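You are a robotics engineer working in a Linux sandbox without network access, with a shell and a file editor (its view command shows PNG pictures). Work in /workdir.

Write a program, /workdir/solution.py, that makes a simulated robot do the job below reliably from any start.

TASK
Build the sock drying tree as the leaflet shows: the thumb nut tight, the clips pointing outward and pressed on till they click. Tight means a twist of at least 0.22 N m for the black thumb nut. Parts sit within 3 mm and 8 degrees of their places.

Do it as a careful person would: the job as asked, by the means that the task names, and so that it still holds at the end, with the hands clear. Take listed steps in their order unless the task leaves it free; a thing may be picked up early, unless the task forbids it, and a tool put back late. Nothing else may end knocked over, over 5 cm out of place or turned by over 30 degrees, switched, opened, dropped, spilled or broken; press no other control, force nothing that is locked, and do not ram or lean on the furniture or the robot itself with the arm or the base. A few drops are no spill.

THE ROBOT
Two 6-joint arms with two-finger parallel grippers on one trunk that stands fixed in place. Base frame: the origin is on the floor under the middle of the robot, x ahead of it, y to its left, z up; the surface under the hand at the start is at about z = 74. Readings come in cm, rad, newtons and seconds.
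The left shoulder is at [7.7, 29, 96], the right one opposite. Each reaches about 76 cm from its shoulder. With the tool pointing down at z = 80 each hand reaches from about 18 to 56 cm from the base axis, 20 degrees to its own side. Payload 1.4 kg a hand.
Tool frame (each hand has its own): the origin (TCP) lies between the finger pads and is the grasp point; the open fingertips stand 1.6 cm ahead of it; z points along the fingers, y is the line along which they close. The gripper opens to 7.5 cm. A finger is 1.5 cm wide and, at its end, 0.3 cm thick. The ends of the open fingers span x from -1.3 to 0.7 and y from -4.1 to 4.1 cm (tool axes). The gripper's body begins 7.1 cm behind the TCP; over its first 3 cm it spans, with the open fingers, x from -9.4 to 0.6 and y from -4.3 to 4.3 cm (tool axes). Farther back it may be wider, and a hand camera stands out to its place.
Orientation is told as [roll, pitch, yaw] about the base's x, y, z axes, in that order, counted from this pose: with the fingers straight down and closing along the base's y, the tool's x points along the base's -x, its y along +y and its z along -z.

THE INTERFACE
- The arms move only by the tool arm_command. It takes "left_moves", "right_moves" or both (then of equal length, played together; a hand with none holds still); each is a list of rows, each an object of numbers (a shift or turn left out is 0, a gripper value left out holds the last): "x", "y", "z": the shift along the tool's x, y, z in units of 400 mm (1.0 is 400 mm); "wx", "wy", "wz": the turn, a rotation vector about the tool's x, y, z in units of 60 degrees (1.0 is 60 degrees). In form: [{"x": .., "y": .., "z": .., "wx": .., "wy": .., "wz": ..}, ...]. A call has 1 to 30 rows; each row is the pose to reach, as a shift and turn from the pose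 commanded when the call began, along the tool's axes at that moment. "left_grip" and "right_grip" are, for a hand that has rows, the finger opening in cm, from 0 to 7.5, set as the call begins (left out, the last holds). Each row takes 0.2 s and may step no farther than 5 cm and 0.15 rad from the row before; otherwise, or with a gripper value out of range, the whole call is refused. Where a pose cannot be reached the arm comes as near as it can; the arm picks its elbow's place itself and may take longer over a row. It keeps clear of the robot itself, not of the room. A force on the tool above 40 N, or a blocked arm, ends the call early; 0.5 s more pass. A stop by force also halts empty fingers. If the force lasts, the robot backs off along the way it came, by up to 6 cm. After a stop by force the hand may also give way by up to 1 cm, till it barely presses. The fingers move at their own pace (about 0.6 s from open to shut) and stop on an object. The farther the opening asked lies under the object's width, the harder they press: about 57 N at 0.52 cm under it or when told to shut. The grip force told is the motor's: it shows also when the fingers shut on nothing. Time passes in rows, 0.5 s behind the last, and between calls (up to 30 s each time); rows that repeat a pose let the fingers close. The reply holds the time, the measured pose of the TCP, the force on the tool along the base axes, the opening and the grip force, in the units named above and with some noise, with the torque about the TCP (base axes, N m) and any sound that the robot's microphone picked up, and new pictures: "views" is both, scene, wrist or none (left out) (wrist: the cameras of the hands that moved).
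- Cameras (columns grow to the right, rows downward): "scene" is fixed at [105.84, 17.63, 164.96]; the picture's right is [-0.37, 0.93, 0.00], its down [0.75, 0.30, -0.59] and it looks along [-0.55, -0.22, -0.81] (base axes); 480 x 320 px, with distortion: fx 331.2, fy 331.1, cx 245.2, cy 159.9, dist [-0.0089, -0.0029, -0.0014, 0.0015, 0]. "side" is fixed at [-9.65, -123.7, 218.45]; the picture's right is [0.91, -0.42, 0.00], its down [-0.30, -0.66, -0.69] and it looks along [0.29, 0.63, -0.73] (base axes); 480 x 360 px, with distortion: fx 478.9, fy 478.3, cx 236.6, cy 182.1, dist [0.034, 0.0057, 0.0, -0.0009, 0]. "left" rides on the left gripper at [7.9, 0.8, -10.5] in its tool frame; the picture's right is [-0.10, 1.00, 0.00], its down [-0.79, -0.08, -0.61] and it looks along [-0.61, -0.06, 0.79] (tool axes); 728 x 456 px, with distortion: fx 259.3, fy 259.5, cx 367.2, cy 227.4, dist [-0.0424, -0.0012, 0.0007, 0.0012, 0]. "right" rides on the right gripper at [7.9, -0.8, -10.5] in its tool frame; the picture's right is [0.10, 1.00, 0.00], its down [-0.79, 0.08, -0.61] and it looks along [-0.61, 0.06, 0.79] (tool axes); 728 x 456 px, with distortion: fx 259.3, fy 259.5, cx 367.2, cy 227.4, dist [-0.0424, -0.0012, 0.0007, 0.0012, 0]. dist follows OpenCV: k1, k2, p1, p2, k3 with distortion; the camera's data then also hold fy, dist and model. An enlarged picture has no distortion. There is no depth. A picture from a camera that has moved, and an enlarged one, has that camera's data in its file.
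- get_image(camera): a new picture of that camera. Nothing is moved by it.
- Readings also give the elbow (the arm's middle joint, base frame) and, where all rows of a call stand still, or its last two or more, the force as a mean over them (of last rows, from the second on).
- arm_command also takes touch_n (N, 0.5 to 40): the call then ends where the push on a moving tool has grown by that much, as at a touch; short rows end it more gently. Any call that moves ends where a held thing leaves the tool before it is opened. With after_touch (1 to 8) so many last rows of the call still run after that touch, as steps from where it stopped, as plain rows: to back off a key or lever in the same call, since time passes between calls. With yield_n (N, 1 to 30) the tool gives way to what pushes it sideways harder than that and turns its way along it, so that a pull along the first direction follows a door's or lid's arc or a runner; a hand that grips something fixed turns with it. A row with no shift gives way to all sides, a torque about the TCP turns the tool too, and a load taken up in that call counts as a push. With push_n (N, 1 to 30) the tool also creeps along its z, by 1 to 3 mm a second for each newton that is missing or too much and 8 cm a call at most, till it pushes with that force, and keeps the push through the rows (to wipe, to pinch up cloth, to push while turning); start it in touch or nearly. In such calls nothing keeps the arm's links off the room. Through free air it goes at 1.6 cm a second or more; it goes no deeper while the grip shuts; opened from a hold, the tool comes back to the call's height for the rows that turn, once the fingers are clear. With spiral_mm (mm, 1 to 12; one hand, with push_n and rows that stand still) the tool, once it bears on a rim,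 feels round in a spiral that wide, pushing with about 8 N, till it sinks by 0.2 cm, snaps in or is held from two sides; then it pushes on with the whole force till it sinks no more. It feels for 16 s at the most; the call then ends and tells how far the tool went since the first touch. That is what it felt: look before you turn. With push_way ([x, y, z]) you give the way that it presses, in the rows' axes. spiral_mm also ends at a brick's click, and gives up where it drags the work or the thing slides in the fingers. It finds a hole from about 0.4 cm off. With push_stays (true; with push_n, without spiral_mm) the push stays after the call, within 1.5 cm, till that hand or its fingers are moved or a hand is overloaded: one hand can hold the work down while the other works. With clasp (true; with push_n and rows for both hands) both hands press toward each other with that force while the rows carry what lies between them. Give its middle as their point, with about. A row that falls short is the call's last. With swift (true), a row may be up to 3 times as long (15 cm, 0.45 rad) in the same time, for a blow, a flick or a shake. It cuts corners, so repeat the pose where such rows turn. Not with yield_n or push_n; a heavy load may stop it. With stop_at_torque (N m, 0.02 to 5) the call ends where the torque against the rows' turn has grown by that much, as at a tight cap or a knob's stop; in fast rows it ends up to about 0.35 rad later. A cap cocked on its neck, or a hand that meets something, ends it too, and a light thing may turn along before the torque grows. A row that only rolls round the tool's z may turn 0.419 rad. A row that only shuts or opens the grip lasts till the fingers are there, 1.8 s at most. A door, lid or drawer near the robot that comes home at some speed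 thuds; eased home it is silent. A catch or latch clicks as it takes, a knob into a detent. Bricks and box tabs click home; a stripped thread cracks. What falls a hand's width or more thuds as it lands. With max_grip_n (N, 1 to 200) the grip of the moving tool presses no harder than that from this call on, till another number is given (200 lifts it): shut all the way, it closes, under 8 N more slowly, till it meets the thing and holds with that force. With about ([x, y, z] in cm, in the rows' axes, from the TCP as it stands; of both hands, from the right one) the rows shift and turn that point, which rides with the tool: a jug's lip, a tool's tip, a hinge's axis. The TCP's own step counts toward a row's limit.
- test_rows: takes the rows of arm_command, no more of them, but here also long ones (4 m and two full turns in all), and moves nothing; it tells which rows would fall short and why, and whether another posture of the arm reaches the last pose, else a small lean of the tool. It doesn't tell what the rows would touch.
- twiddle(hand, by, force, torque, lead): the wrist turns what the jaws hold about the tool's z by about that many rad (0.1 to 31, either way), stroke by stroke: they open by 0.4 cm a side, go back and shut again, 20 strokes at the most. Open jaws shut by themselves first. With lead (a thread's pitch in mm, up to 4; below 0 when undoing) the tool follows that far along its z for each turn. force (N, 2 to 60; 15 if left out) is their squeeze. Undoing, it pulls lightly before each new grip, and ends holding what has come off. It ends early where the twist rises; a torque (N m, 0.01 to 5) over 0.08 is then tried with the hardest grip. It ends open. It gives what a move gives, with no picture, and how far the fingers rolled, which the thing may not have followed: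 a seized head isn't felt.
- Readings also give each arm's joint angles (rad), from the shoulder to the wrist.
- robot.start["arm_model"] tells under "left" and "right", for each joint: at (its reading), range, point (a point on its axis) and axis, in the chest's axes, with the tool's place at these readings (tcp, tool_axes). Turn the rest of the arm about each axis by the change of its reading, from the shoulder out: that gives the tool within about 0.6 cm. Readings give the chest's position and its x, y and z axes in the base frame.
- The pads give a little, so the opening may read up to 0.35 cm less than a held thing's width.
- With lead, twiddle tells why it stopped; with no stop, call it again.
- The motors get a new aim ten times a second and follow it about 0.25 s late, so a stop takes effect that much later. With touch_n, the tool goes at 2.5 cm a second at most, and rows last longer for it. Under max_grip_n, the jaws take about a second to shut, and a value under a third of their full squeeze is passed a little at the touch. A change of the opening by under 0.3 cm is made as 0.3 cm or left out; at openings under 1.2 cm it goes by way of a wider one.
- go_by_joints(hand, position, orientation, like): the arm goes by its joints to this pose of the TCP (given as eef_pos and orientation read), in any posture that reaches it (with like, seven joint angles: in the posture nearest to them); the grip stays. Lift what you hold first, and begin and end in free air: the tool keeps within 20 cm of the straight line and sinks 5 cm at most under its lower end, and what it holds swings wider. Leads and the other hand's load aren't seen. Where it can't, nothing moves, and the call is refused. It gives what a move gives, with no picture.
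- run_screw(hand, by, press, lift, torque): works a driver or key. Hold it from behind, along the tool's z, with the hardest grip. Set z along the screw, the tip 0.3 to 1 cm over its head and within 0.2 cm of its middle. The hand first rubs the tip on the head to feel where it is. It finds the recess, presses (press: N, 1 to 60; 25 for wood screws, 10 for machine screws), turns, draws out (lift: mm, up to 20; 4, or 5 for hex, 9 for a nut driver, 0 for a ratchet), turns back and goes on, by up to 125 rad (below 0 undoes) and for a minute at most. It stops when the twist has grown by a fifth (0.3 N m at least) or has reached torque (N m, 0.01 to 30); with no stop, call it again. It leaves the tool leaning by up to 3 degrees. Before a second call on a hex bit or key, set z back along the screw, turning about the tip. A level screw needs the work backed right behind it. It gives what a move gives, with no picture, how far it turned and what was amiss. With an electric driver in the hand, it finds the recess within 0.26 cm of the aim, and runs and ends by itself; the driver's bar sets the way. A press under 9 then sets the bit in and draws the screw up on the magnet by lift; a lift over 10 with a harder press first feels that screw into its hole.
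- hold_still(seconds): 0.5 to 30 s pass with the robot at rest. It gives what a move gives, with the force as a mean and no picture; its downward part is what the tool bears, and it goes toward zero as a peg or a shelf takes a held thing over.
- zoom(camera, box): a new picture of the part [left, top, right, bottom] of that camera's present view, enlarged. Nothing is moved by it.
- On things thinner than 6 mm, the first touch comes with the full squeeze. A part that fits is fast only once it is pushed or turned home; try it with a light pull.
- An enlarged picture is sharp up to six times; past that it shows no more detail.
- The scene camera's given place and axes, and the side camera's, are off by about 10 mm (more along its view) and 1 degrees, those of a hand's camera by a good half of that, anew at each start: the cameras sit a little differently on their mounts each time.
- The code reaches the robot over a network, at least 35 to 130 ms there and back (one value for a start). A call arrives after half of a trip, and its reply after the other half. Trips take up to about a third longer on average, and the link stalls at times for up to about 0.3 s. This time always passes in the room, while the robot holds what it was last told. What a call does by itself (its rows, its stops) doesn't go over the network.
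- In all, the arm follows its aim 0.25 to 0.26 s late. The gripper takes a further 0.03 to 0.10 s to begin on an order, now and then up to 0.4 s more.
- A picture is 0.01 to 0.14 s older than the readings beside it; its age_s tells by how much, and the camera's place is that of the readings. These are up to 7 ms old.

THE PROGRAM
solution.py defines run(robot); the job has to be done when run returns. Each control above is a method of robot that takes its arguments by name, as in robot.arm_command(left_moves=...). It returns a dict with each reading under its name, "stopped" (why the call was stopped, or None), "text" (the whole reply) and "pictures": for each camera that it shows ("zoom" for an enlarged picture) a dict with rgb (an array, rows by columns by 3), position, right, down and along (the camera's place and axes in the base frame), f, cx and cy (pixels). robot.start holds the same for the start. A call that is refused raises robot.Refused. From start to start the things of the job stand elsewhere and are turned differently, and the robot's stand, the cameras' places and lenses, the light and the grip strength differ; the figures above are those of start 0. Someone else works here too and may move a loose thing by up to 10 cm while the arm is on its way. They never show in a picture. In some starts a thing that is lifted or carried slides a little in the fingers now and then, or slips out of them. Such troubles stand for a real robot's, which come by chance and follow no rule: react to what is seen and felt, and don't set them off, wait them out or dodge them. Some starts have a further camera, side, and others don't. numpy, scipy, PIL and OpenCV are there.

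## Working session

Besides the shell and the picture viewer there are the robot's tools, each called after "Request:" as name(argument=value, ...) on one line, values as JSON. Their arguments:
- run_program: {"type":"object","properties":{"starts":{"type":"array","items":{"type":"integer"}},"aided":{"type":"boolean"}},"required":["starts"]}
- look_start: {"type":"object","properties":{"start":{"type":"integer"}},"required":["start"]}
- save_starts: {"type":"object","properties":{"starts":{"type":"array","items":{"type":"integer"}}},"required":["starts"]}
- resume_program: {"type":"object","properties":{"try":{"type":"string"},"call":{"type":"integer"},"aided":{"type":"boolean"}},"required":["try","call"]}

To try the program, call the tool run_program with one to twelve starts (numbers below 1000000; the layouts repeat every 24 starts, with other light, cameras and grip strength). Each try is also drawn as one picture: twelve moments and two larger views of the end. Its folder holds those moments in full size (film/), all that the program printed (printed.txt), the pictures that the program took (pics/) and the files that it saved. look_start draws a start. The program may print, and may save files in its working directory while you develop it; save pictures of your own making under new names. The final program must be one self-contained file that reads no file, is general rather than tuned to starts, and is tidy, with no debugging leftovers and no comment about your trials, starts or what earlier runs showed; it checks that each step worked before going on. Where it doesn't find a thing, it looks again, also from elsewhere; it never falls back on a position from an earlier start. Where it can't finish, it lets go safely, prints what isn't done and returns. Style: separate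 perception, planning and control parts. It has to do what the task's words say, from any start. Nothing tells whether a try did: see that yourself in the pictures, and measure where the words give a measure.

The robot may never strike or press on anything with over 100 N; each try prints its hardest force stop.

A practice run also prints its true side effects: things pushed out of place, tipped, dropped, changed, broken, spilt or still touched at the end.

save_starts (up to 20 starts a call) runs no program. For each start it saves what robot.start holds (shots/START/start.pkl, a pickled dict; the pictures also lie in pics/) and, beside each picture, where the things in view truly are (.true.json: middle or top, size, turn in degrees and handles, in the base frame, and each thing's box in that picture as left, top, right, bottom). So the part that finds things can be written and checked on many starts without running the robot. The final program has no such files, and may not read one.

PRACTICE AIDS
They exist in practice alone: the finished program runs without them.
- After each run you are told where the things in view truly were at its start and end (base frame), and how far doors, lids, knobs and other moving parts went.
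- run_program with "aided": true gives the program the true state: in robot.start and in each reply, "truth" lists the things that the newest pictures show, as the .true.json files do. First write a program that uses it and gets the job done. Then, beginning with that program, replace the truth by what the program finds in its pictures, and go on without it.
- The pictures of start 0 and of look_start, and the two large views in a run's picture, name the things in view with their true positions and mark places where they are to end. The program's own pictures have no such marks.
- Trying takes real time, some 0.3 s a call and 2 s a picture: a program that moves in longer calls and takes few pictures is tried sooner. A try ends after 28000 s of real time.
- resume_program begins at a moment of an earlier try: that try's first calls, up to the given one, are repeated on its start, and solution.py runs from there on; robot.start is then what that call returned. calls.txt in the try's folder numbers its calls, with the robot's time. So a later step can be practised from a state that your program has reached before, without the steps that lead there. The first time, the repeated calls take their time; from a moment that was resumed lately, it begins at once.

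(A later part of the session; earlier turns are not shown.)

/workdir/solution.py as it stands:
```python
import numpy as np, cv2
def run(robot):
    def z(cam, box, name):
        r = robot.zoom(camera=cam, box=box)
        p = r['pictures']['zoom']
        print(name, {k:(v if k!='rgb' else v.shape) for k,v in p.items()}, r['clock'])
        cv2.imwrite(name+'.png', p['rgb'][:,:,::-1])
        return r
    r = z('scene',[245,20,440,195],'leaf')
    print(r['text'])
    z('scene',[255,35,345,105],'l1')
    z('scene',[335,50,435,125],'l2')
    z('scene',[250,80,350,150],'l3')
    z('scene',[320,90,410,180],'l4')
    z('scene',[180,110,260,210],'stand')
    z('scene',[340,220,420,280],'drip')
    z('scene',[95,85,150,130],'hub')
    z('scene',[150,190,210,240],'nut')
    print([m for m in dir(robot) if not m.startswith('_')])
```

Request:
run_program(starts=[8])

```text
start 8: the program crashed; ended at 0 s after 1 calls; force stops 0; side effects: none; picture: runs/003_start8/film.png
truly, at the start (base frame, cm): drying tree stand middle [37.9, -12.4, 83.1], turned -91.0 degrees; drip collar middle [56.8, -49.2, 75.5], turned -41.0 degrees; yellow hub middle [27.5, 32.4, 76.1], turned 103.0 degrees; green arm middle [29.6, 1.6, 74.7], turned -140.0 degrees; green arm middle [41.9, 30.8, 74.7], turned -70.0 degrees; green arm middle [36.4, 13.8, 74.7], turned 70.0 degrees; green arm middle [47.6, 21.0, 74.7], turned -33.0 degrees; green arm middle [43.5, 1.4, 74.7], turned 172.0 degrees; green arm middle [55.3, 0.5, 74.7], turned -94.0 degrees; blue clamp collar middle [59.7, 20.9, 75.2], turned -19.0 degrees; orange sock clip middle [46.3, -34.4, 74.6], turned -169.0 degrees; orange sock clip middle [24.9, -14.0, 74.6], turned -34.0 degrees; orange sock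 clip middle [54.7, -24.8, 74.6], turned -108.0 degrees; orange sock clip middle [28.8, -40.4, 74.6], turned -9.0 degrees; orange sock clip middle [48.1, -25.5, 74.6], turned 44.0 degrees; orange sock clip middle [32.1, -27.3, 74.6], turned 49.0 degrees
truly, at the end (base frame, cm): drying tree stand middle [37.9, -12.4, 83.1], turned -91.0 degrees; drip collar middle [56.8, -49.2, 75.5], turned -41.0 degrees; yellow hub middle [27.5, 32.4, 76.1], turned 103.0 degrees; green arm middle [29.6, 1.6, 74.7], turned -140.0 degrees; green arm middle [41.9, 30.8, 74.7], turned -70.0 degrees; green arm middle [36.4, 13.8, 74.7], turned 70.0 degrees; green arm middle [47.6, 21.0, 74.7], turned -33.0 degrees; green arm middle [43.5, 1.4, 74.7], turned 172.0 degrees; green arm middle [55.3, 0.5, 74.7], turned -94.0 degrees; blue clamp collar middle [59.7, 20.9, 75.2], turned -19.0 degrees; orange sock clip middle [46.3, -34.4, 74.6], turned -169.0 degrees; orange sock clip middle [24.9, -14.0, 74.6], turned -34.0 degrees; orange sock clip middle [54.7, -24.8, 74.6], turned -108.0 degrees; orange sock clip middle [28.8, -40.4, 74.6], turned -9.0 degrees; orange sock clip middle [48.1, -25.5, 74.6], turned 44.0 degrees; orange sock clip middle [32.1, -27.3, 74.6], turned 49.0 degrees
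Traceback (most recent call last):
  File "solution.py", line 9, in run
    r = z('scene',[245,20,440,195],'leaf')
  File "solution.py", line 6, in z
    print(name, {k:(v if k!='rgb' else v.shape) for k,v in p.items()}, r['clock'])
                                                                       ~^^^^^^^^^
KeyError: 'clock'
```

```bash
cd /workdir; sed -i "s/, r\['clock'\])/, list(r))/" solution.py; ls -R runs | head -30
```

```text
runs:
003_start8

runs/003_start8:
calls.txt
film
film.png
pics
printed.txt
solution.py

runs/003_start8/film:
00_0s.png
01_0s.png
02_0s.png
03_0s.png
04_0s.png
05_0s.png
06_0s.png
07_0s.png
08_0s.png
09_0s.png
10_0s.png
11_0s.png

runs/003_start8/pics:
000_left.json
000_left.png
000_right.json
000_right.png
```

Request:
run_program(starts=[8])

```text
start 8: the program ran to its end; ended at 1 s after 9 calls; force stops 0; side effects: none; picture: runs/004_start8/film.png
truly, at the start (base frame, cm): drying tree stand middle [37.9, -12.4, 83.1], turned -91.0 degrees; drip collar middle [56.8, -49.2, 75.5], turned -41.0 degrees; yellow hub middle [27.5, 32.4, 76.1], turned 103.0 degrees; green arm middle [29.6, 1.6, 74.7], turned -140.0 degrees; green arm middle [41.9, 30.8, 74.7], turned -70.0 degrees; green arm middle [36.4, 13.8, 74.7], turned 70.0 degrees; green arm middle [47.6, 21.0, 74.7], turned -33.0 degrees; green arm middle [43.5, 1.4, 74.7], turned 172.0 degrees; green arm middle [55.3, 0.5, 74.7], turned -94.0 degrees; blue clamp collar middle [59.7, 20.9, 75.2], turned -19.0 degrees; orange sock clip middle [46.3, -34.4, 74.6], turned -169.0 degrees; orange sock clip middle [24.9, -14.0, 74.6], turned -34.0 degrees; orange sock clip middle [54.7, -24.8, 74.6], turned -108.0 degrees; orange sock clip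 middle [28.8, -40.4, 74.6], turned -9.0 degrees; orange sock clip middle [48.1, -25.5, 74.6], turned 44.0 degrees; orange sock clip middle [32.1, -27.3, 74.6], turned 49.0 degrees
truly, at the end (base frame, cm): drying tree stand middle [37.9, -12.4, 83.1], turned -91.0 degrees; drip collar middle [56.8, -49.2, 75.5], turned -41.0 degrees; yellow hub middle [27.5, 32.4, 76.1], turned 103.0 degrees; green arm middle [29.6, 1.6, 74.7], turned -140.0 degrees; green arm middle [41.9, 30.8, 74.7], turned -70.0 degrees; green arm middle [36.4, 13.8, 74.7], turned 70.0 degrees; green arm middle [47.6, 21.0, 74.7], turned -33.0 degrees; green arm middle [43.5, 1.4, 74.7], turned 172.0 degrees; green arm middle [55.3, 0.5, 74.7], turned -94.0 degrees; blue clamp collar middle [59.7, 20.9, 75.2], turned -19.0 degrees; orange sock clip middle [46.3, -34.4, 74.6], turned -169.0 degrees; orange sock clip middle [24.9, -14.0, 74.6], turned -34.0 degrees; orange sock clip middle [54.7, -24.8, 74.6], turned -108.0 degrees; orange sock clip middle [28.8, -40.4, 74.6], turned -9.0 degrees; orange sock clip middle [48.1, -25.5, 74.6], turned 44.0 degrees; orange sock clip middle [32.1, -27.3, 74.6], turned 49.0 degrees
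stopped', 'text', '4.57 times; it has an f, cx and cy of its own', 'pictures']
l2 {'position': array([  0.7 , -85.76, 149.86]), 'right': array([ 0.8492, -0.5281,  0.    ]), 'down': array([-0.3439, -0.553 , -0.7589]), 'along': array([ 0.4007,  0.6444, -0.6512]), 'f': 1844.3, 'cx': -356.6, 'cy': 468.6, 'age_s': 0.026, 'rgb': (320, 480, 3)} ['stopped', 'text', '4.27 times; it has an f, cx and cy of its own', 'pictures']
l3 {'position': array([  0.7 , -85.76, 149.86]), 'right': array([ 0.8492, -0.5281,  0.    ]), 'down': array([-0.3439, -0.553 , -0.7589]), 'along': array([ 0.4007,  0.6444, -0.6512]), 'f': 1972.5, 'cx': -10.2, 'cy': 364.8, 'age_s': 0.045, 'rgb': (320, 480, 3)} ['stopped', 'text', '4.57 times; it has an f, cx and cy of its own', 'pictures']
l4 {'position': array([  0.7 , -85.76, 149.86]), 'right': array([ 0.8492, -0.5281,  0.    ]), 'down': array([-0.3439, -0.553 , -0.7589]), 'along': array([ 0.4007,  0.6444, -0.6512]), 'f': 1535.0, 'cx': -185.5, 'cy': 248.1, 'age_s': 0.032, 'rgb': (320, 480, 3)} ['stopped', 'text', '3.55 times; it has an f, cx and cy of its own', 'pictures']
stand {'position': array([  0.7 , -85.76, 149.86]), 'right': array([ 0.8492, -0.5281,  0.    ]), 'down': array([-0.3439, -0.553 , -0.7589]), 'along': array([ 0.4007,  0.6444, -0.6512]), 'f': 1380.6, 'cx': 320.6, 'cy': 159.5, 'age_s': 0.038, 'rgb': (320, 480, 3)} ['stopped', 'text', '3.20 times; it has an f, cx and cy of its own', 'pictures']
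drip {'position': array([  0.7 , -85.76, 149.86]), 'right': array([ 0.8492, -0.5281,  0.    ]), 'down': array([-0.3439, -0.553 , -0.7589]), 'along': array([ 0.4007,  0.6444, -0.6512]), 'f': 2290.9, 'cx': -475.4, 'cy': -319.2, 'age_s': 0.015, 'rgb': (320, 480, 3)} ['stopped', 'text', '5.30 times; it has an f, cx and cy of its own', 'pictures']
hub {'position': array([  0.7 , -85.76, 149.86]), 'right': array([ 0.8492, -0.5281,  0.    ]), 'down': array([-0.3439, -0.553 , -0.7589]), 'along': array([ 0.4007,  0.6444, -0.6512]), 'f': 3067.1, 'cx': 1112.9, 'cy': 532.1, 'age_s': 0.034, 'rgb': (320, 480, 3)} ['stopped', 'text', '7.10 times; it has an f, cx and cy of its own', 'pictures']
nut {'position': array([  0.7 , -85.76, 149.86]), 'right': array([ 0.8492, -0.5281,  0.    ]), 'down': array([-0.3439, -0.553 , -0.7589]), 'along': array([ 0.4007,  0.6444, -0.6512]), 'f': 2754.4, 'cx': 656.5, 'cy': -192.2, 'age_s': 0.031, 'rgb': (320, 480, 3)} ['stopped', 'text', '6.38 times; it has an f, cx and cy of its own', 'pictures']
['Refused', 'start']
```

```bash
cd /workdir/runs/004_start8; ls . pics; cat calls.txt; python3 -c "
import cv2,numpy as np
g=lambda n:cv2.resize(cv2.imread(n+'.png'),None,fx=1.6,fy=1.6,interpolation=cv2.INTER_CUBIC)
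cv2.imwrite('/workdir/v.png',np.vstack([np.hstack([g('l1'),g('l2')]),np.hstack([g('l3'),g('l4')])]))
cv2.imwrite('/workdir/v2.png',np.vstack([np.hstack([g('stand'),g('drip')]),np.hstack([g('hub'),g('nut')])]))
"
```

```text
.:
calls.txt
drip.png
film
film.png
hub.png
l1.png
l2.png
l3.png
l4.png
leaf.png
nut.png
pics
printed.txt
solution.py
stand.png

pics:
000_left.json
000_left.png
000_right.json
000_right.png
000_scene.json
000_scene.png
000_side.json
000_side.png
001_zoom.json
001_zoom.png
002_zoom.json
002_zoom.png
003_zoom.json
003_zoom.png
004_zoom.json
004_zoom.png
005_zoom.json
005_zoom.png
006_zoom.json
006_zoom.png
007_zoom.json
007_zoom.png
008_zoom.json
008_zoom.png
009_zoom.json
009_zoom.png
1 0.1 s zoom
2 0.2 s zoom
3 0.3 s zoom
4 0.5 s zoom
5 0.6 s zoom
6 0.7 s zoom
7 0.8 s zoom
8 0.9 s zoom
9 1.1 s zoom
```

View /workdir/v.png

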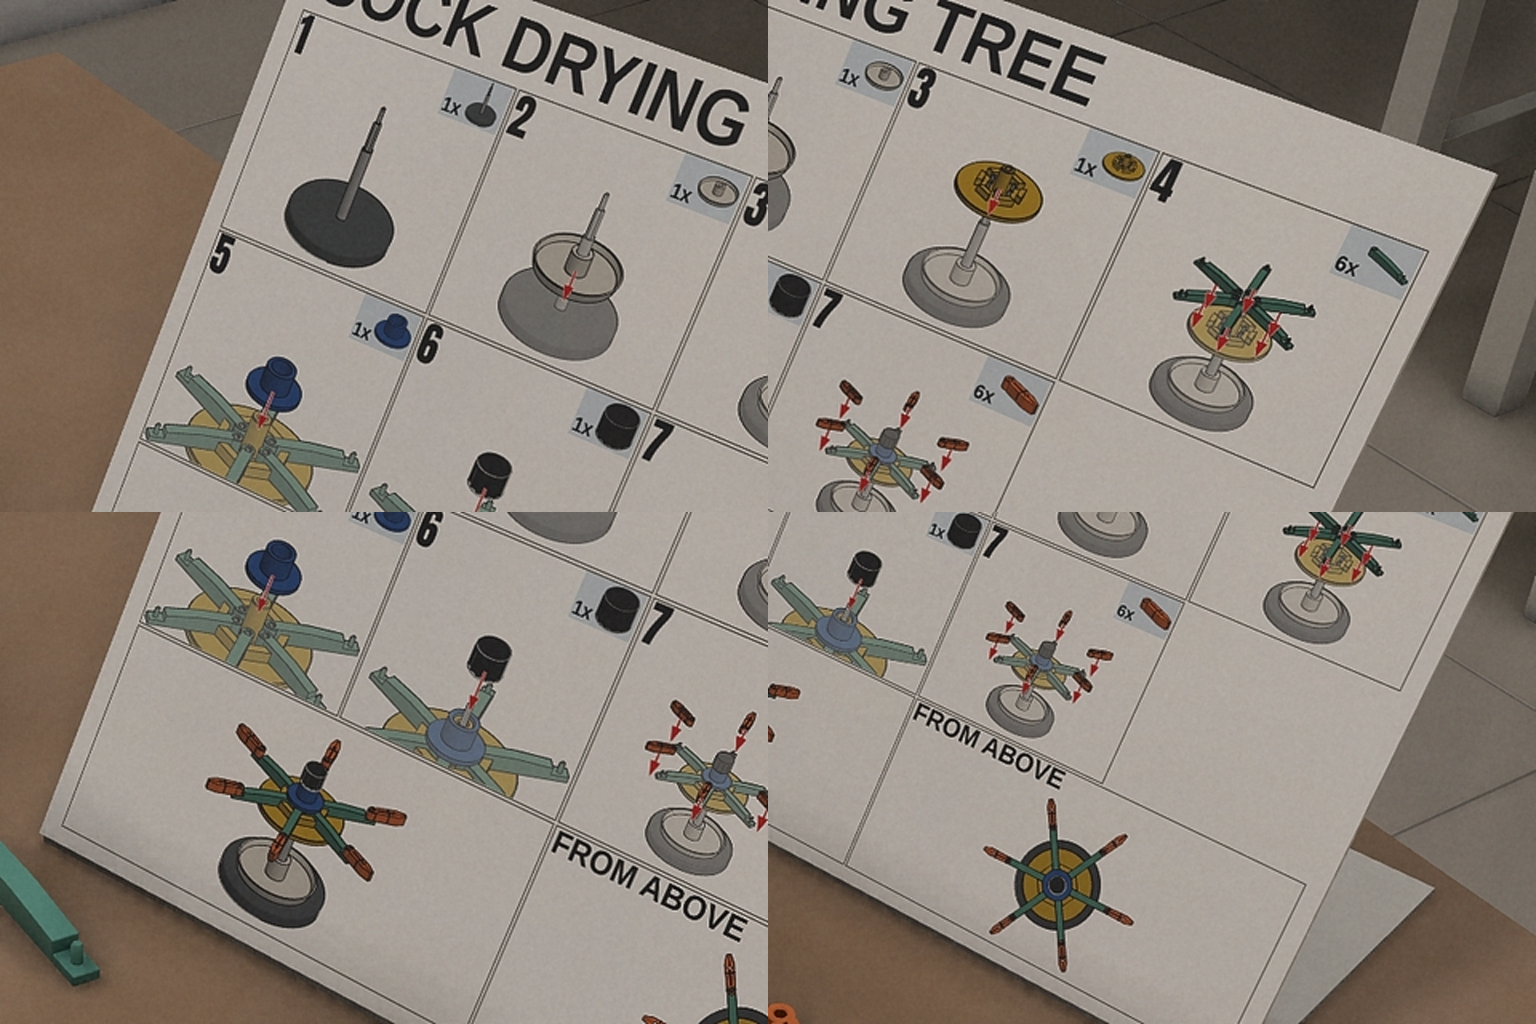

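View /workdir/v2.png

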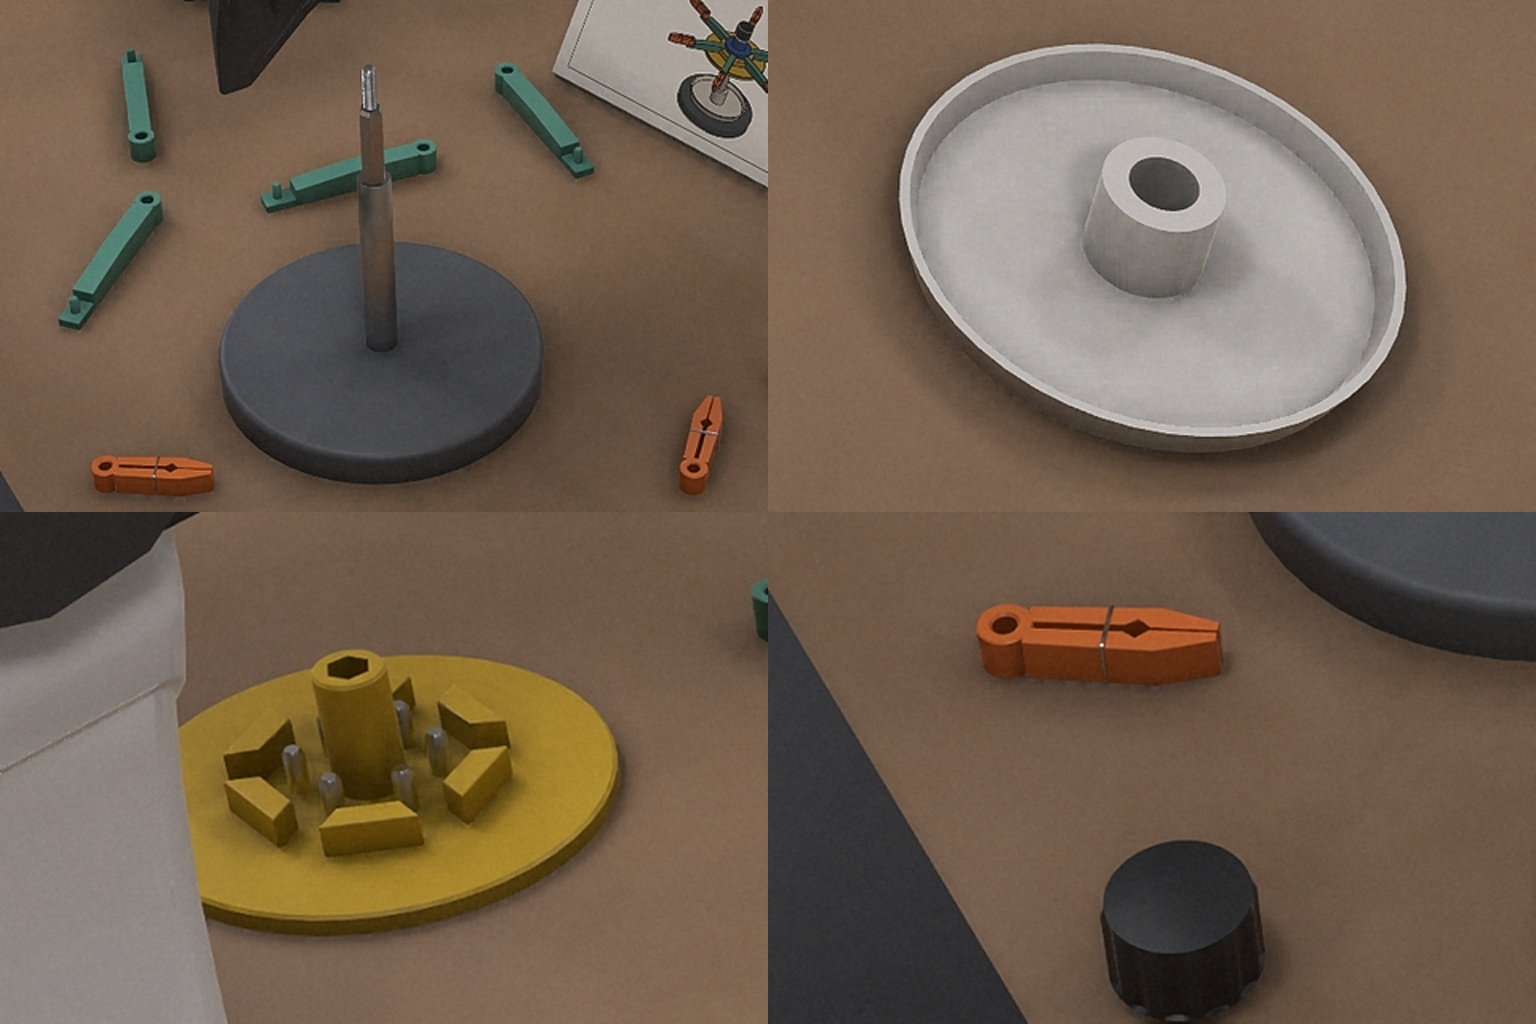

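```bash
cd /workdir; python3 -c "
import pickle, numpy as np, json
for i in range(24):
    T={}
    for c in ('scene','side','left','right'):
        for t in json.load(open(f'shots/{i}/pics/000_{c}.true.json'))['things']:
            T[(t['name'],tuple(t['centre']))]=t
    T=list(T.values())
    st=[t for t in T if 'stand' in t['name']][0]
    d=lambda t,s: np.hypot(t['centre'][0]-6,t['centre'][1]-s*30)
    print(i,len(T),'stand yaw',st['yaw'],'dL %.0f dR %.0f'%(d(st,1),d(st,-1)), ' '.join('%s%.0f%s'%(t['name'][0:2],min(d(t,1),d(t,-1)),'L' if d(t,1)<d(t,-1) else 'R') for t in sorted(T,key=lambda t:t['name']) if t is not st), set(t['tilt'] for t in T))
"
mkdir -p dev; cat > dev/lib0.py <<'EOF'
import numpy as np, cv2, pickle
from scipy.spatial.transform import Rotation as Rot
R0=np.diag([-1.,1,-1])
def pose(p,rpy):
    T=np.eye(4); T[:3,:3]=Rot.from_euler('xyz',rpy).as_matrix()@R0; T[:3,3]=p; return T
def rpy_of(T): return Rot.from_matrix(T[:3,:3]@R0).as_euler('xyz')
def tpose(p,yaw=0,pitch=0,roll=0):
    return pose(p,np.radians([roll,-pitch,yaw]))
class Bot:
    def __init__(s,robot):
        s.r=robot; s.last=robot.start; s.cmd={h:s.meas(h) for h in ('left','right')}; s.log=[]; s.n=0
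    def meas(s,h): return pose(s.last[h+'_eef_pos'],s.last[h+'_orientation'])
    def rows(s,A,Ts):
        out=[]
        for T in Ts:
            D=np.linalg.inv(A)@T; w=Rot.from_matrix(D[:3,:3]).as_rotvec()/np.radians(60); t=D[:3,3]/40
            out.append(dict(x=t[0],y=t[1],z=t[2],wx=w[0],wy=w[1],wz=w[2]))
        return [{k:float(v) for k,v in o.items()} for o in out]
    def interp(s,A,B,step=3,ang=0.12,n=None):
        w=Rot.from_matrix(B[:3,:3]@A[:3,:3].T).as_rotvec(); d=B[:3,3]-A[:3,3]
        n=n or max(1,int(np.ceil(max(np.linalg.norm(d)/step,np.linalg.norm(w)/ang))))
        Ts=[]
        for i in range(1,n+1):
            T=np.eye(4); T[:3,:3]=Rot.from_rotvec(w*i/n).as_matrix()@A[:3,:3]; T[:3,3]=A[:3,3]+d*i/n; Ts.append(T)
        return Ts
    def play(s,h,Ts,grip=None,**kw):
        for i in range(0,len(Ts),30):
            c=Ts[i:i+30]; a={h+'_moves':s.rows(s.cmd[h],c)}
            if grip is not None: a[h+'_grip']=grip
            s.last=s.r.arm_command(**a,**kw); s.cmd[h]=c[-1]
            s.log.append((h,c[-1],{k:v for k,v in s.last.items() if k!='pictures'}))
            if s.last['stopped']:
                print('STOP',s.last['text']); s.cmd[h]=s.meas(h); break
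        return s.last
    def go(s,h,T,grip=None,step=3,hold=0,**kw):
        return s.play(h,s.interp(s.cmd[h],T,step)+[T]*hold,grip,**kw)
    def err(s,h):
        M=s.meas(h); C=s.cmd[h]
        return np.round(M[:3,3]-C[:3,3],2), np.round(np.degrees(Rot.from_matrix(M[:3,:3]@C[:3,:3].T).as_rotvec()),2)
    def save(s,name,p):
        pickle.dump((p,{k:v for k,v in s.last.items() if k!='pictures'}),open(name+'.pkl','wb'))
        cv2.imwrite(name+'.png',p['rgb'][:,:,::-1])
    def img(s,cam,name):
        p=s.r.get_image(camera=cam)['pictures'][cam]; s.save(name,p); return p
    def zoom(s,cam,box,name):
        p=s.r.zoom(camera=cam,box=[float(b) for b in box])['pictures']['zoom']; s.save(name,p); return p
def proj(p,X):
    d=np.asarray(X,float)-p['position']; z=d@p['along']; x=d@p['right']/z; y=d@p['down']/z
    if 'dist' in p:
        k1,k2,p1,p2,k3=p['dist']; r2=x*x+y*y; k=1+k1*r2+k2*r2*r2+k3*r2**3
        x,y=x*k+2*p1*x*y+p2*(r2+2*x*x), y*k+p1*(r2+2*y*y)+2*p2*x*y
    return np.stack([p['f']*x+p['cx'],p.get('fy',p['f'])*y+p['cy']],-1)
EOF
cat > solution.py <<'EOF'
import sys; sys.path.insert(0,'/workdir/dev')
from lib0 import *
def run(robot):
    b=Bot(robot); h='left'
    T=tpose([30,30,92])
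    r=b.go(h,T); print(r['text']); print(b.err(h))
    r=robot.hold_still(seconds=2); b.last=r; print(r['text']); print(b.err(h))
    for ax in range(3):
        for sg in (1,-1):
            for i in range(8):
                T=b.cmd[h].copy(); T[ax,3]+=0.2*sg
                b.go(h,T); print(ax,sg,np.round(b.meas(h)[:3,3],2),*b.err(h),b.last[h+'_force'],b.last[h+'_joint angles'])
    print(robot.test_rows(left_moves=b.rows(b.cmd[h],[tpose([60,30,80])]))['text'])
    b.go(h,tpose([33,33,84]))
    p=b.img('left','hub_a')
    b.go(h,tpose([43,33,84]))
    p=b.img('left','hub_b')
    u=proj(p,[39.9,33.2,75]); print(u)
    b.zoom('left',[u[0]-150,u[1]-100,u[0]+150,u[1]+100],'hub_bz')
    for c in ('scene','side'):
        q=robot.start['pictures'][c]; u=proj(q,[43,33,92])
        b.zoom(c,[u[0]-60,u[1]-50,u[0]+60,u[1]+50],'grip_'+c)
    pickle.dump(b.log,open('log.pkl','wb'))
EOF
```

```text
0 16 stand yaw -90.0 dL 54 dR 45 bl54L dr51R gr36R gr43L gr48L gr62L gr30L gr59L or29R or53L or44R or51R or58R or59R ye34L {0}
1 16 stand yaw 180.0 dL 57 dR 41 bl52L dr52R gr40L gr46L gr65L gr35L gr55R gr46L or26R or47R or24R or55R or44R or25R ye27L {0}
2 16 stand yaw 72.0 dL 55 dR 38 bl51R dr53R gr33L gr40L gr29L gr40L gr47L gr50L or32R or52R or33R or20R or25R or21R ye27L {0}
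3 16 stand yaw -102.0 dL 47 dR 38 bl37L dr25R gr31R gr25L gr51L gr38L gr44L gr53L or27L or32L or27R or38L or33R or51R ye22L {0}
4 16 stand yaw -90.0 dL 46 dR 44 bl46L dr24R gr35L gr28L gr15L gr34L gr63L gr45L or52R or20R or41R or37L or58R or45R ye28L {0}
5 16 stand yaw -90.0 dL 64 dR 46 bl50L dr60R gr31R gr36R gr62L gr54L gr63R gr58R or38R or50R or46R or61R or30R or44R ye39L {0}
6 16 stand yaw -87.0 dL 34 dR 49 bl49L dr36R gr43L gr17L gr29L gr40L gr55L gr50L or35R or59R or27R or50R or52R or49L ye27L {0}
7 16 stand yaw -90.0 dL 54 dR 52 bl50L dr52R gr33L gr55L gr40L gr41L gr55L gr52L or34R or42R or35R or38R or65R or33R ye34L {0}
8 16 stand yaw -91.0 dL 53 dR 36 bl54L dr54R gr37L gr36L gr34L gr43L gr47L gr57L or41R or25R or49R or25R or42R or26R ye22L {0}
9 16 stand yaw 87.0 dL 53 dR 43 bl50L dr51R gr31L gr32R gr39L gr43L gr55L gr54L or40R or30R or37R or56R or21R or49R ye26L {0}
10 16 stand yaw -91.0 dL 52 dR 27 bl40R dr56R gr37R gr47L gr38L gr50R gr44R gr54R or31R or62R or38R or36R or34R or41R ye33L {0}
11 16 stand yaw 77.0 dL 57 dR 55 bl49L dr44R gr42L gr39L gr37R gr40L gr46L gr52L or49R or35R or26R or47R or32R or66R ye25L {0}
12 16 stand yaw -21.0 dL 75 dR 46 bl54L dr50R gr26L gr44L gr39L gr55R gr52L gr47R or31R or40R or36R or22R or33R or43R ye30L {0}
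13 16 stand yaw -90.0 dL 54 dR 52 bl45L dr62R gr33L gr42L gr35L gr51L gr53L gr67L or44R or44R or58R or38R or36R or49R ye41L {0}
14 16 stand yaw 114.0 dL 60 dR 58 bl42L dr66R gr40R gr37L gr47L gr39L gr66L gr61L or44R or44R or36R or61R or35R or57R ye29L {0}
15 16 stand yaw -139.0 dL 61 dR 52 bl61L dr50R gr39L gr35L gr46L gr33L gr61L gr50L or37R or26R or42R or62R or34R or62R ye50L {0}
16 16 stand yaw -174.0 dL 60 dR 52 bl61L dr52R gr41L gr38L gr44L gr50L gr54L gr32L or43R or64R or53R or38R or33R or28R ye45L {0}
17 16 stand yaw 95.0 dL 57 dR 37 bl49L dr46R gr32L gr32L gr55R gr30L gr47L gr45L or35R or31R or20R or35R or26R or50R ye30L {0}
18 16 stand yaw -90.0 dL 55 dR 39 bl44L dr46R gr37L gr33R gr58L gr47L gr51L gr45L or32R or24R or26R or51R or54R or42R ye28L {0}
19 16 stand yaw 167.0 dL 63 dR 27 bl61L dr62R gr45L gr62R gr33L gr45R gr34R gr52L or46R or40R or42R or55R or59R or58R ye33L {0}
20 16 stand yaw -7.0 dL 60 dR 53 bl47L dr50R gr57L gr32L gr40L gr43L gr48L gr66L or32R or34R or34R or32R or69R or47R ye33L {0}
21 16 stand yaw -91.0 dL 44 dR 43 bl15L dr43R gr24L gr25L gr33L gr52L gr51L gr45L or27R or38R or43L or38R or32R or28R ye33L {0}
22 16 stand yaw -161.0 dL 46 dR 47 bl49L dr52R gr46L gr37R gr53L gr58L gr66L gr39L or56R or36R or23R or34R or41R or27R ye35L {0}
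23 16 stand yaw -4.0 dL 55 dR 40 bl43L dr54R gr44L gr56L gr34L gr60L gr52L gr43L or25R or30R or24R or36R or25R or60R ye30L {0}
```

Request:
run_program(starts=[0])

```text
start 0: the program ran to its end; ended at 45 s after 58 calls; force stops 0; side effects: none; picture: runs/005_start0/film.png
truly, at the start (base frame, cm): drying tree stand middle [45.0, -7.0, 83.1], turned -90.0 degrees; drip collar middle [51.2, -53.8, 75.5], turned -176.0 degrees; yellow hub middle [39.9, 33.2, 76.1], turned -117.0 degrees; green arm middle [30.8, -4.1, 74.7], turned 66.0 degrees; green arm middle [41.1, 4.9, 74.7], turned 12.0 degrees; green arm middle [52.6, 18.7, 74.7], turned -106.0 degrees; green arm middle [67.5, 37.4, 74.7], turned -11.0 degrees; green arm middle [30.8, 13.9, 74.7], turned -54.0 degrees; green arm middle [63.2, 15.4, 74.7], turned 98.0 degrees; blue clamp collar middle [59.6, 29.8, 75.2], turned 164.0 degrees; orange sock clip middle [34.7, -23.9, 74.6], turned -8.0 degrees; orange sock clip middle [54.8, 8.5, 74.6], turned 67.0 degrees; orange sock clip middle [49.5, -24.5, 74.6], turned 10.0 degrees; orange sock clip middle [56.0, -18.6, 74.6], turned -17.0 degrees; orange sock clip middle [62.3, -43.8, 74.6], turned -9.0 degrees; orange sock clip middle [63.1, -15.4, 74.6], turned 75.0 degrees
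truly, at the end (base frame, cm): drying tree stand middle [45.0, -7.0, 83.1], turned -90.0 degrees; drip collar middle [51.2, -53.8, 75.5], turned -176.0 degrees; yellow hub middle [39.9, 33.2, 76.1], turned -117.0 degrees; green arm middle [30.8, -4.1, 74.7], turned 66.0 degrees; green arm middle [41.1, 4.9, 74.7], turned 12.0 degrees; green arm middle [52.6, 18.7, 74.7], turned -106.0 degrees; green arm middle [67.5, 37.4, 74.7], turned -11.0 degrees; green arm middle [30.8, 13.9, 74.7], turned -54.0 degrees; green arm middle [63.2, 15.4, 74.7], turned 98.0 degrees; blue clamp collar middle [59.6, 29.8, 75.2], turned 164.0 degrees; orange sock clip middle [34.7, -23.9, 74.6], turned -8.0 degrees; orange sock clip middle [54.8, 8.5, 74.6], turned 67.0 degrees; orange sock clip middle [49.5, -24.5, 74.6], turned 10.0 degrees; orange sock clip middle [56.0, -18.6, 74.6], turned -17.0 degrees; orange sock clip middle [62.3, -43.8, 74.6], turned -9.0 degrees; orange sock clip middle [63.1, -15.4, 74.6], turned 75.0 degrees
0.017]
1 -1 [29.98 30.15 91.87] [-0.02  0.15 -0.13] [-0.11  0.4  -0.23] [0.2, 0.0, -0.6] [-0.007, 0.082, 0.0, 1.988, 1.079, 1.569, -0.009]
2 1 [29.92 30.17 91.88] [-0.08  0.17 -0.32] [-0.11  0.52 -0.23] [-0.2, 0.2, -0.7] [-0.007, 0.082, 0.0, 1.988, 1.082, 1.569, -0.01]
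2 1 [29.78 30.09 91.94] [-0.22  0.09 -0.46] [-0.11  0.8  -0.23] [-0.3, 0.3, -1.7] [-0.003, 0.08, 0.0, 1.988, 1.089, 1.569, -0.007]
2 1 [29.79 30.07 92.1 ] [-0.21  0.07 -0.5 ] [-0.11  0.8  -0.23] [0.1, 0.5, -0.4] [-0.003, 0.08, 0.0, 1.981, 1.094, 1.569, -0.007]
2 1 [29.86 30.08 92.31] [-0.14  0.08 -0.49] [-0.11  0.8  -0.23] [-0.3, 0.8, -1.3] [-0.003, 0.08, 0.0, 1.972, 1.103, 1.569, -0.007]
2 1 [29.8  30.05 92.66] [-0.2   0.05 -0.34] [-0.11  0.69 -0.23] [0.9, 0.3, -0.7] [-0.003, 0.073, 0.0, 1.965, 1.115, 1.569, -0.007]
2 1 [29.77 30.04 92.74] [-0.23  0.04 -0.46] [-0.11  0.8  -0.23] [0.3, -1.0, -0.4] [-0.002, 0.072, 0.0, 1.963, 1.119, 1.569, -0.005]
2 1 [29.83 30.04 92.99] [-0.17  0.04 -0.41] [-0.11  0.8  -0.23] [0.3, 0.3, -1.6] [-0.002, 0.073, 0.0, 1.955, 1.127, 1.569, -0.005]
2 1 [29.85 30.09 93.13] [-0.15  0.09 -0.47] [-0.11  0.8  -0.23] [-0.2, 0.3, -0.7] [-0.003, 0.072, 0.0, 1.948, 1.136, 1.569, -0.005]
2 -1 [29.88 30.08 93.16] [-0.12  0.08 -0.24] [-0.11  0.69 -0.17] [0.7, -0.1, -0.3] [-0.003, 0.072, 0.0, 1.948, 1.134, 1.569, -0.005]
2 -1 [29.96 30.04 93.12] [-0.04  0.04 -0.08] [-0.11  0.46 -0.23] [1.1, 0.9, 1.4] [-0.002, 0.072, 0.0, 1.948, 1.131, 1.569, -0.005]
2 -1 [30.   30.07 92.93] [ 0.    0.07 -0.07] [-0.11  0.17 -0.23] [1.4, 0.3, 1.2] [-0.003, 0.072, 0.0, 1.955, 1.119, 1.569, -0.005]
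2 -1 [30.04 30.01 92.77] [ 0.04  0.01 -0.03] [-0.11  0.17 -0.23] [1.3, 0.6, 0.6] [-0.002, 0.072, 0.0, 1.962, 1.112, 1.569, -0.005]
2 -1 [30.09 30.07 92.69] [0.09 0.07 0.09] [-0.11 -0.11 -0.11] [1.2, -0.2, -0.4] [-0.003, 0.072, 0.0, 1.965, 1.105, 1.569, -0.005]
2 -1 [29.95 30.05 92.44] [-0.05  0.05  0.04] [-0.11  0.11 -0.23] [0.9, 0.0, 0.3] [-0.003, 0.072, 0.0, 1.974, 1.098, 1.569, -0.005]
2 -1 [30.08 30.06 92.35] [0.08 0.06 0.15] [-0.11 -0.23 -0.11] [1.0, 0.5, 0.5] [-0.003, 0.072, 0.0, 1.977, 1.089, 1.569, -0.005]
2 -1 [30.09 30.03 92.24] [0.09 0.03 0.24] [-0.12 -0.29 -0.23] [0.1, -0.1, 0.3] [-0.003, 0.072, 0.0, 1.981, 1.084, 1.569, -0.005]
left hand would fall short: row 1 (row 1: joint 4 at its end (1 is at the shoulder); short by 6.1 cm and 0.0 rad; no clear posture reaches the last pose from here; it does with the tool turned by [0.0, -0.262, 0.0] rad about the base axes)
[363.0680734  112.54828467]
```

```bash
cd /workdir/runs/005_start0; cat printed.txt | cut -c1-200; head -8 calls.txt; python3 -c "
import cv2,numpy as np
g=lambda n:cv2.resize(cv2.imread(n+'.png'),(728,486),interpolation=cv2.INTER_CUBIC)
h=lambda n:cv2.imread(n+'.png')
print(h('hub_bz').shape)
cv2.imwrite('/workdir/v.png',np.vstack([np.hstack([h('hub_a'),h('hub_bz')[:456,:728]]),np.hstack([g('grip_scene'),g('grip_side')])]))
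"
```

```text
clock: 2.0
left_eef_pos: [29.99, 29.88, 91.88]
left_orientation: [-0.003, 0.007, -0.002]
left_force: [0.2, -0.9, -0.1]
left_torque: [0.02, -0.03, 0.04]
left_grip_width: 7.49
left_finger_force: 0.1
left_joint angles: [0.003, 0.084, 0.0, 1.984, 1.08, 1.567, 0.002]
left_elbow: [10.2, 30.01, 122.3]
right_eef_pos: [26.86, -46.0, 101.87]
right_orientation: [-0.012, 0.0, -0.005]
right_force: [-0.6, 0.1, 0.7]
right_torque: [-0.02, 0.03, -0.02]
right_grip_width: 7.49
right_finger_force: 0.1
right_joint angles: [-0.56, 0.106, 0.0, 1.56, 1.47, 1.58, -0.555]
right_elbow: [10.11, -32.51, 122.31]
left joints allow a turn about the tool's z of: [2.094, -2.094]
chest position: [-0.0, -0.01, 95.99]
chest axes: [[1.0, 0.0, 0.0], [0.0, 1.0, 0.0], [0.0, 0.0, 1.0]]
(array([-0.01, -0.12, -0.12]), array([-0.17,  0.4 , -0.11]))
clock: 4.6
left_eef_pos: [29.99, 29.89, 91.88]
left_orientation: [-0.002, 0.007, -0.002]
left_force: [0.1, -0.3, -0.4]
left_mean force: [1.11, -0.34, 0.23]
left_torque: [-0.03, 0.0, -0.01]
left_grip_width: 7.49
left_finger_force: 0.0
left_joint angles: [0.003, 0.084, 0.0, 1.984, 1.08, 1.569, 0.002]
left_elbow: [10.2, 30.01, 122.3]
right_eef_pos: [26.86, -46.01, 101.87]
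right_orientation: [-0.012, 0.0, -0.005]
right_force: [-0.3, 0.0, 0.1]
right_mean force: [0.12, 0.2, 0.16]
right_torque: [-0.01, -0.01, -0.01]
right_grip_width: 7.49
right_finger_force: 0.0
right_joint angles: [-0.56, 0.106, 0.0, 1.56, 1.47, 1.58, -0.555]
right_elbow: [10.11, -32.51, 122.31]
chest position: [-0.0, -0.01, 95.99]
chest axes: [[1.0, 0.0, 0.0], [0.0, 1.0, 0.0], [0.0, 0.0, 1.0]]
(array([-0.01, -0.11, -0.12]), array([-0.11,  0.4 , -0.11]))
0 1 [29.99 29.88 91.87] [-0.21 -0.12 -0.13] [-0.11  0.4  -0.11] [0.4, -0.8, 0.6] [0.003, 0.084, 0.0, 1.984, 1.08, 1.569, 0.002]
0 1 [29.99 29.89 91.87] [-0.41 -0.11 -0.13] [-0.11  0.4  -0.11] [-0.6, 0.2, 0.6] [0.003, 0.084, 0.0, 1.984, 1.08, 1.569, 0.002]
0 1 [30.25 29.87 91.97] [-0.35 -0.13 -0.03] [-0.11  0.11 -0.11] [-1.6, 0.6, -0.6] [0.003, 0.086, 0.0, 1.977, 1.08, 1.569, 0.002]
0 1 [30.51 29.89 92.  ] [-0.29 -0.11  0.  ] [-0.11  0.   -0.11] [-2.0, 0.3, -0.3] [0.003, 0.094, 0.0, 1.967, 1.08, 1.569, 0.002]
0 1 [30.79 29.9  91.99] [-0.21 -0.1  -0.01] [-0.11 -0.11 -0.11] [-1.6, 0.2, -0.3] [0.002, 0.103, 0.0, 1.958, 1.08, 1.569, 0.002]
0 1 [30.96 29.91 91.97] [-0.24 -0.09 -0.03] [-0.11 -0.11 -0.11] [-1.3, -0.9, -0.5] [0.002, 0.11, 0.0, 1.951, 1.08, 1.569, 0.0]
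0 1 [31.19 29.88 91.98] [-0.21 -0.12 -0.02] [-0.11 -0.11 -0.11] [-1.3, -0.1, -0.2] [0.003, 0.117, 0.0, 1.943, 1.08, 1.569, 0.0]
0 1 [31.35 29.91 91.97] [-0.25 -0.09 -0.03] [-0.11 -0.23 -0.11] [-1.4, 0.1, -1.1] [0.002, 0.122, 0.0, 1.936, 1.08, 1.569, 0.0]
0 -1 [31.36 29.9  91.98] [-0.04 -0.1  -0.02] [-0.11 -0.23 -0.11] [-1.2, 0.5, -0.1] [0.002, 0.122, 0.0, 1.936, 1.08, 1.569, 0.0]
0 -1 [31.36 29.91 91.99] [ 0.16 -0.09 -0.01] [-0.11 -0.29 -0.11] [-0.4, 0.0, -0.5] [0.002, 0.122, 0.0, 1.936, 1.08, 1.569, 0.0]
0 -1 [31.16 29.9  91.92] [ 0.16 -0.1  -0.08] [-0.11  0.11 -0.11] [3.1, 0.2, -0.1] [0.002, 0.12, 0.0, 1.943, 1.08, 1.569, 0.0]
0 -1 [30.94 29.91 91.89] [ 0.14 -0.09 -0.11] [-0.11  0.23 -0.11] [0.3, -0.8, 0.0] [0.002, 0.113, 0.0, 1.951, 1.08, 1.569, 0.0]
0 -1 [30.68 29.89 91.87] [ 0.08 -0.11 -0.13] [-0.11  0.29 -0.11] [1.3, -0.3, 0.4] [0.003, 0.106, 0.0, 1.96, 1.08, 1.569, 0.0]
0 -1 [30.52 29.9  91.87] [ 0.12 -0.1  -0.13] [-0.11  0.29 -0.11] [1.5, -0.4, 0.0] [0.002, 0.099, 0.0, 1.967, 1.08, 1.569, 0.0]
0 -1 [30.33 29.92 91.89] [ 0.13 -0.08 -0.11] [-0.11  0.29 -0.11] [0.9, -0.7, 0.2] [0.002, 0.093, 0.0, 1.974, 1.08, 1.569, 0.0]
0 -1 [30.08 29.94 91.95] [ 0.08 -0.06 -0.05] [-0.11  0.29 -0.11] [1.0, -0.3, 0.7] [0.002, 0.082, 0.0, 1.983, 1.08, 1.569, 0.0]
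1 1 [30.07 30.09 91.94] [ 0.07 -0.11 -0.06] [-0.11  0.29 -0.11] [1.4, 0.5, -0.1] [-0.003, 0.082, 0.0, 1.983, 1.08, 1.569, -0.005]
1 1 [30.07 30.24 91.93] [ 0.07 -0.16 -0.07] [-0.11  0.29 -0.11] [1.6, 0.3, -0.1] [-0.01, 0.082, 0.0, 1.984, 1.08, 1.569, -0.01]
1 1 [30.04 30.43 91.94] [ 0.04 -0.17 -0.06] [-0.11  0.29  0.  ] [1.1, -0.1, 1.0] [-0.016, 0.082, 0.0, 1.984, 1.08, 1.569, -0.017]
1 1 [29.97 30.71 91.86] [-0.03 -0.09 -0.14] [-0.11  0.4  -0.11] [0.3, -0.4, 0.3] [-0.026, 0.082, 0.0, 1.988, 1.079, 1.569, -0.028]
1 1 [29.98 30.92 91.84] [-0.02 -0.08 -0.16] [-0.11  0.4   0.  ] [1.3, -0.2, 0.5] [-0.033, 0.082, 0.0, 1.988, 1.079, 1.569, -0.035]
1 1 [29.97 31.13 91.85] [-0.03 -0.07 -0.15] [-0.11  0.4  -0.11] [1.9, -1.4, 0.6] [-0.04, 0.082, 0.0, 1.988, 1.079, 1.569, -0.042]
1 1 [29.96 31.25 91.86] [-0.04 -0.15 -0.14] [-0.11  0.4   0.  ] [0.6, -0.2, 0.5] [-0.045, 0.082, 0.0, 1.988, 1.079, 1.569, -0.045]
1 1 [29.95 31.45 91.84] [-0.05 -0.15 -0.16] [-0.11  0.4   0.  ] [1.1, -0.2, 0.3] [-0.052, 0.082, 0.0, 1.988, 1.079, 1.569, -0.052]
1 -1 [29.96 31.4  91.83] [-0.04  0.   -0.17] [-0.11  0.4  -0.11] [0.9, 0.0, 0.0] [-0.051, 0.082, 0.0, 1.988, 1.079, 1.569, -0.052]
1 -1 [29.95 31.31 91.86] [-0.05  0.11 -0.14] [-0.11  0.4  -0.11] [0.6, -0.6, -0.3] [-0.047, 0.082, 0.0, 1.988, 1.079, 1.569, -0.049]
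1 -1 [29.99 31.1  91.85] [-0.01  0.1  -0.15] [-0.11  0.4  -0.23] [0.9, 0.7, 0.3] [-0.04, 0.082, 0.0, 1.988, 1.079, 1.569, -0.042]
1 -1 [29.98 30.89 91.86] [-0.02  0.09 -0.14] [-0.11  0.4  -0.23] [1.4, 0.7, 0.3] [-0.033, 0.082, 0.0, 1.988, 1.079, 1.569, -0.037]
1 -1 [29.99 30.7  91.86] [-0.01  0.1  -0.14] [-0.11  0.4  -0.23] [1.5, -0.3, 0.2] [-0.024, 0.082, 0.0, 1.988, 1.079, 1.569, -0.03]
1 -1 [29.99 30.47 91.85] [-0.01  0.07 -0.15] [-0.11  0.4  -0.23] [-0.1, -0.3, 0.1] [-0.017, 0.082, 0.0, 1.988, 1.079, 1.569, -0.021]
1 -1 [29.99 30.36 91.84] [-0.01  0.16 -0.16] [-0.11  0.4  -0.23] [0.7, 0.8, -0.1] [-0.014, 0.082, 0.0, 1.988, 1.079, 1.569, -0.017]
1 -1 [29.98 30.15 91.87] [-0.02  0.15 -0.13] [-0.11  0.4  -0.23] [0.2, 0.0, -0.6] [-0.007, 0.082, 0.0, 1.988, 1.079, 1.569, -0.009]
2 1 [29.92 30.17 91.88] [-0.08  0.17 -0.32] [-0.11  0.52 -0.23] [-0.2, 0.2, -0.7] [-0.007, 0.082, 0.0, 1.988, 1.082, 1.569, -0.01]
2 1 [29.78 30.09 91.94] [-0.22  0.09 -0.46] [-0.11  0.8  -0.23] [-0.3, 0.3, -1.7] [-0.003, 0.08, 0.0, 1.988, 1.089, 1.569, -0.007]
2 1 [29.79 30.07 92.1 ] [-0.21  0.07 -0.5 ] [-0.11  0.8  -0.23] [0.1, 0.5, -0.4] [-0.003, 0.08, 0.0, 1.981, 1.094, 1.569, -0.007]
2 1 [29.86 30.08 92.31] [-0.14  0.08 -0.49] [-0.11  0.8  -0.23] [-0.3, 0.8, -1.3] [-0.003, 0.08, 0.0, 1.972, 1.103, 1.569, -0.007]
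2 1 [29.8  30.05 92.66] [-0.2   0.05 -0.34] [-0.11  0.69 -0.23] [0.9, 0.3, -0.7] [-0.003, 0.073, 0.0, 1.965, 1.115, 1.569, -0.007]
2 1 [29.77 30.04 92.74] [-0.23  0.04 -0.46] [-0.11  0.8  -0.23] [0.3, -1.0, -0.4] [-0.002, 0.072, 0.0, 1.963, 1.119, 1.569, -0.005]
2 1 [29.83 30.04 92.99] [-0.17  0.04 -0.41] [-0.11  0.8  -0.23] [0.3, 0.3, -1.6] [-0.002, 0.073, 0.0, 1.955, 1.127, 1.569, -0.005]
2 1 [29.85 30.09 93.13] [-0.15  0.09 -0.47] [-0.11  0.8  -0.23] [-0.2, 0.3, -0.7] [-0.003, 0.072, 0.0, 1.948, 1.136, 1.569, -0.005]
2 -1 [29.88 30.08 93.16] [-0.12  0.08 -0.24] [-0.11  0.69 -0.17] [0.7, -0.1, -0.3] [-0.003, 0.072, 0.0, 1.948, 1.134, 1.569, -0.005]
2 -1 [29.96 30.04 93.12] [-0.04  0.04 -0.08] [-0.11  0.46 -0.23] [1.1, 0.9, 1.4] [-0.002, 0.072, 0.0, 1.948, 1.131, 1.569, -0.005]
2 -1 [30.   30.07 92.93] [ 0.    0.07 -0.07] [-0.11  0.17 -0.23] [1.4, 0.3, 1.2] [-0.003, 0.072, 0.0, 1.955, 1.119, 1.569, -0.005]
2 -1 [30.04 30.01 92.77] [ 0.04  0.01 -0.03] [-0.11  0.17 -0.23] [1.3, 0.6, 0.6] [-0.002, 0.072, 0.0, 1.962, 1.112, 1.569, -0.005]
2 -1 [30.09 30.07 92.69] [0.09 0.07 0.09] [-0.11 -0.11 -0.11] [1.2, -0.2, -0.4] [-0.003, 0.072, 0.0, 1.965, 1.105, 1.569, -0.005]
2 -1 [29.95 30.05 92.44] [-0.05  0.05  0.04] [-0.11  0.11 -0.23] [0.9, 0.0, 0.3] [-0.003, 0.072, 0.0, 1.974, 1.098, 1.569, -0.005]
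2 -1 [30.08 30.06 92.35] [0.08 0.06 0.15] [-0.11 -0.23 -0.11] [1.0, 0.5, 0.5] [-0.003, 0.072, 0.0, 1.977, 1.089, 1.569, -0.005]
2 -1 [30.09 30.03 92.24] [0.09 0.03 0.24] [-0.12 -0.29 -0.23] [0.1, -0.1, 0.3] [-0.003, 0.072, 0.0, 1.981, 1.084, 1.569, -0.005]
left hand would fall short: row 1 (row 1: joint 4 at its end (1 is at the shoulder); short by 6.1 cm and 0.0 rad; no clear posture reaches the last pose from here; it does with the tool turned by [0.0
[363.0680734  112.54828467]
1 2.0 s arm_command
2 4.6 s hold_still
3 5.4 s arm_command
4 6.1 s arm_command
5 6.9 s arm_command
6 7.7 s arm_command
7 8.4 s arm_command
8 9.2 s arm_command
(453, 728, 3)Traceback (most recent call last):
  File "<string>", line 6, in <module>
    cv2.imwrite('/workdir/v.png',np.vstack([np.hstack([h('hub_a'),h('hub_bz')[:456,:728]]),np.hstack([g('grip_scene'),g('grip_side')])]))
                                            ~~~~~~~~~^^^^^^^^^^^^^^^^^^^^^^^^^^^^^^^^^^^^^
    return _nx.concatenate(arrs, 1, dtype=dtype, casting=casting)
           ~~~~~~~~~~~~~~~^^^^^^^^^^^^^^^^^^^^^^^^^^^^^^^^^^^^^^^
ValueError: all the input array dimensions except for the concatenation axis must match exactly, but along dimension 0, the array at index 0 has size 456 and the array at index 1 has size 453
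```

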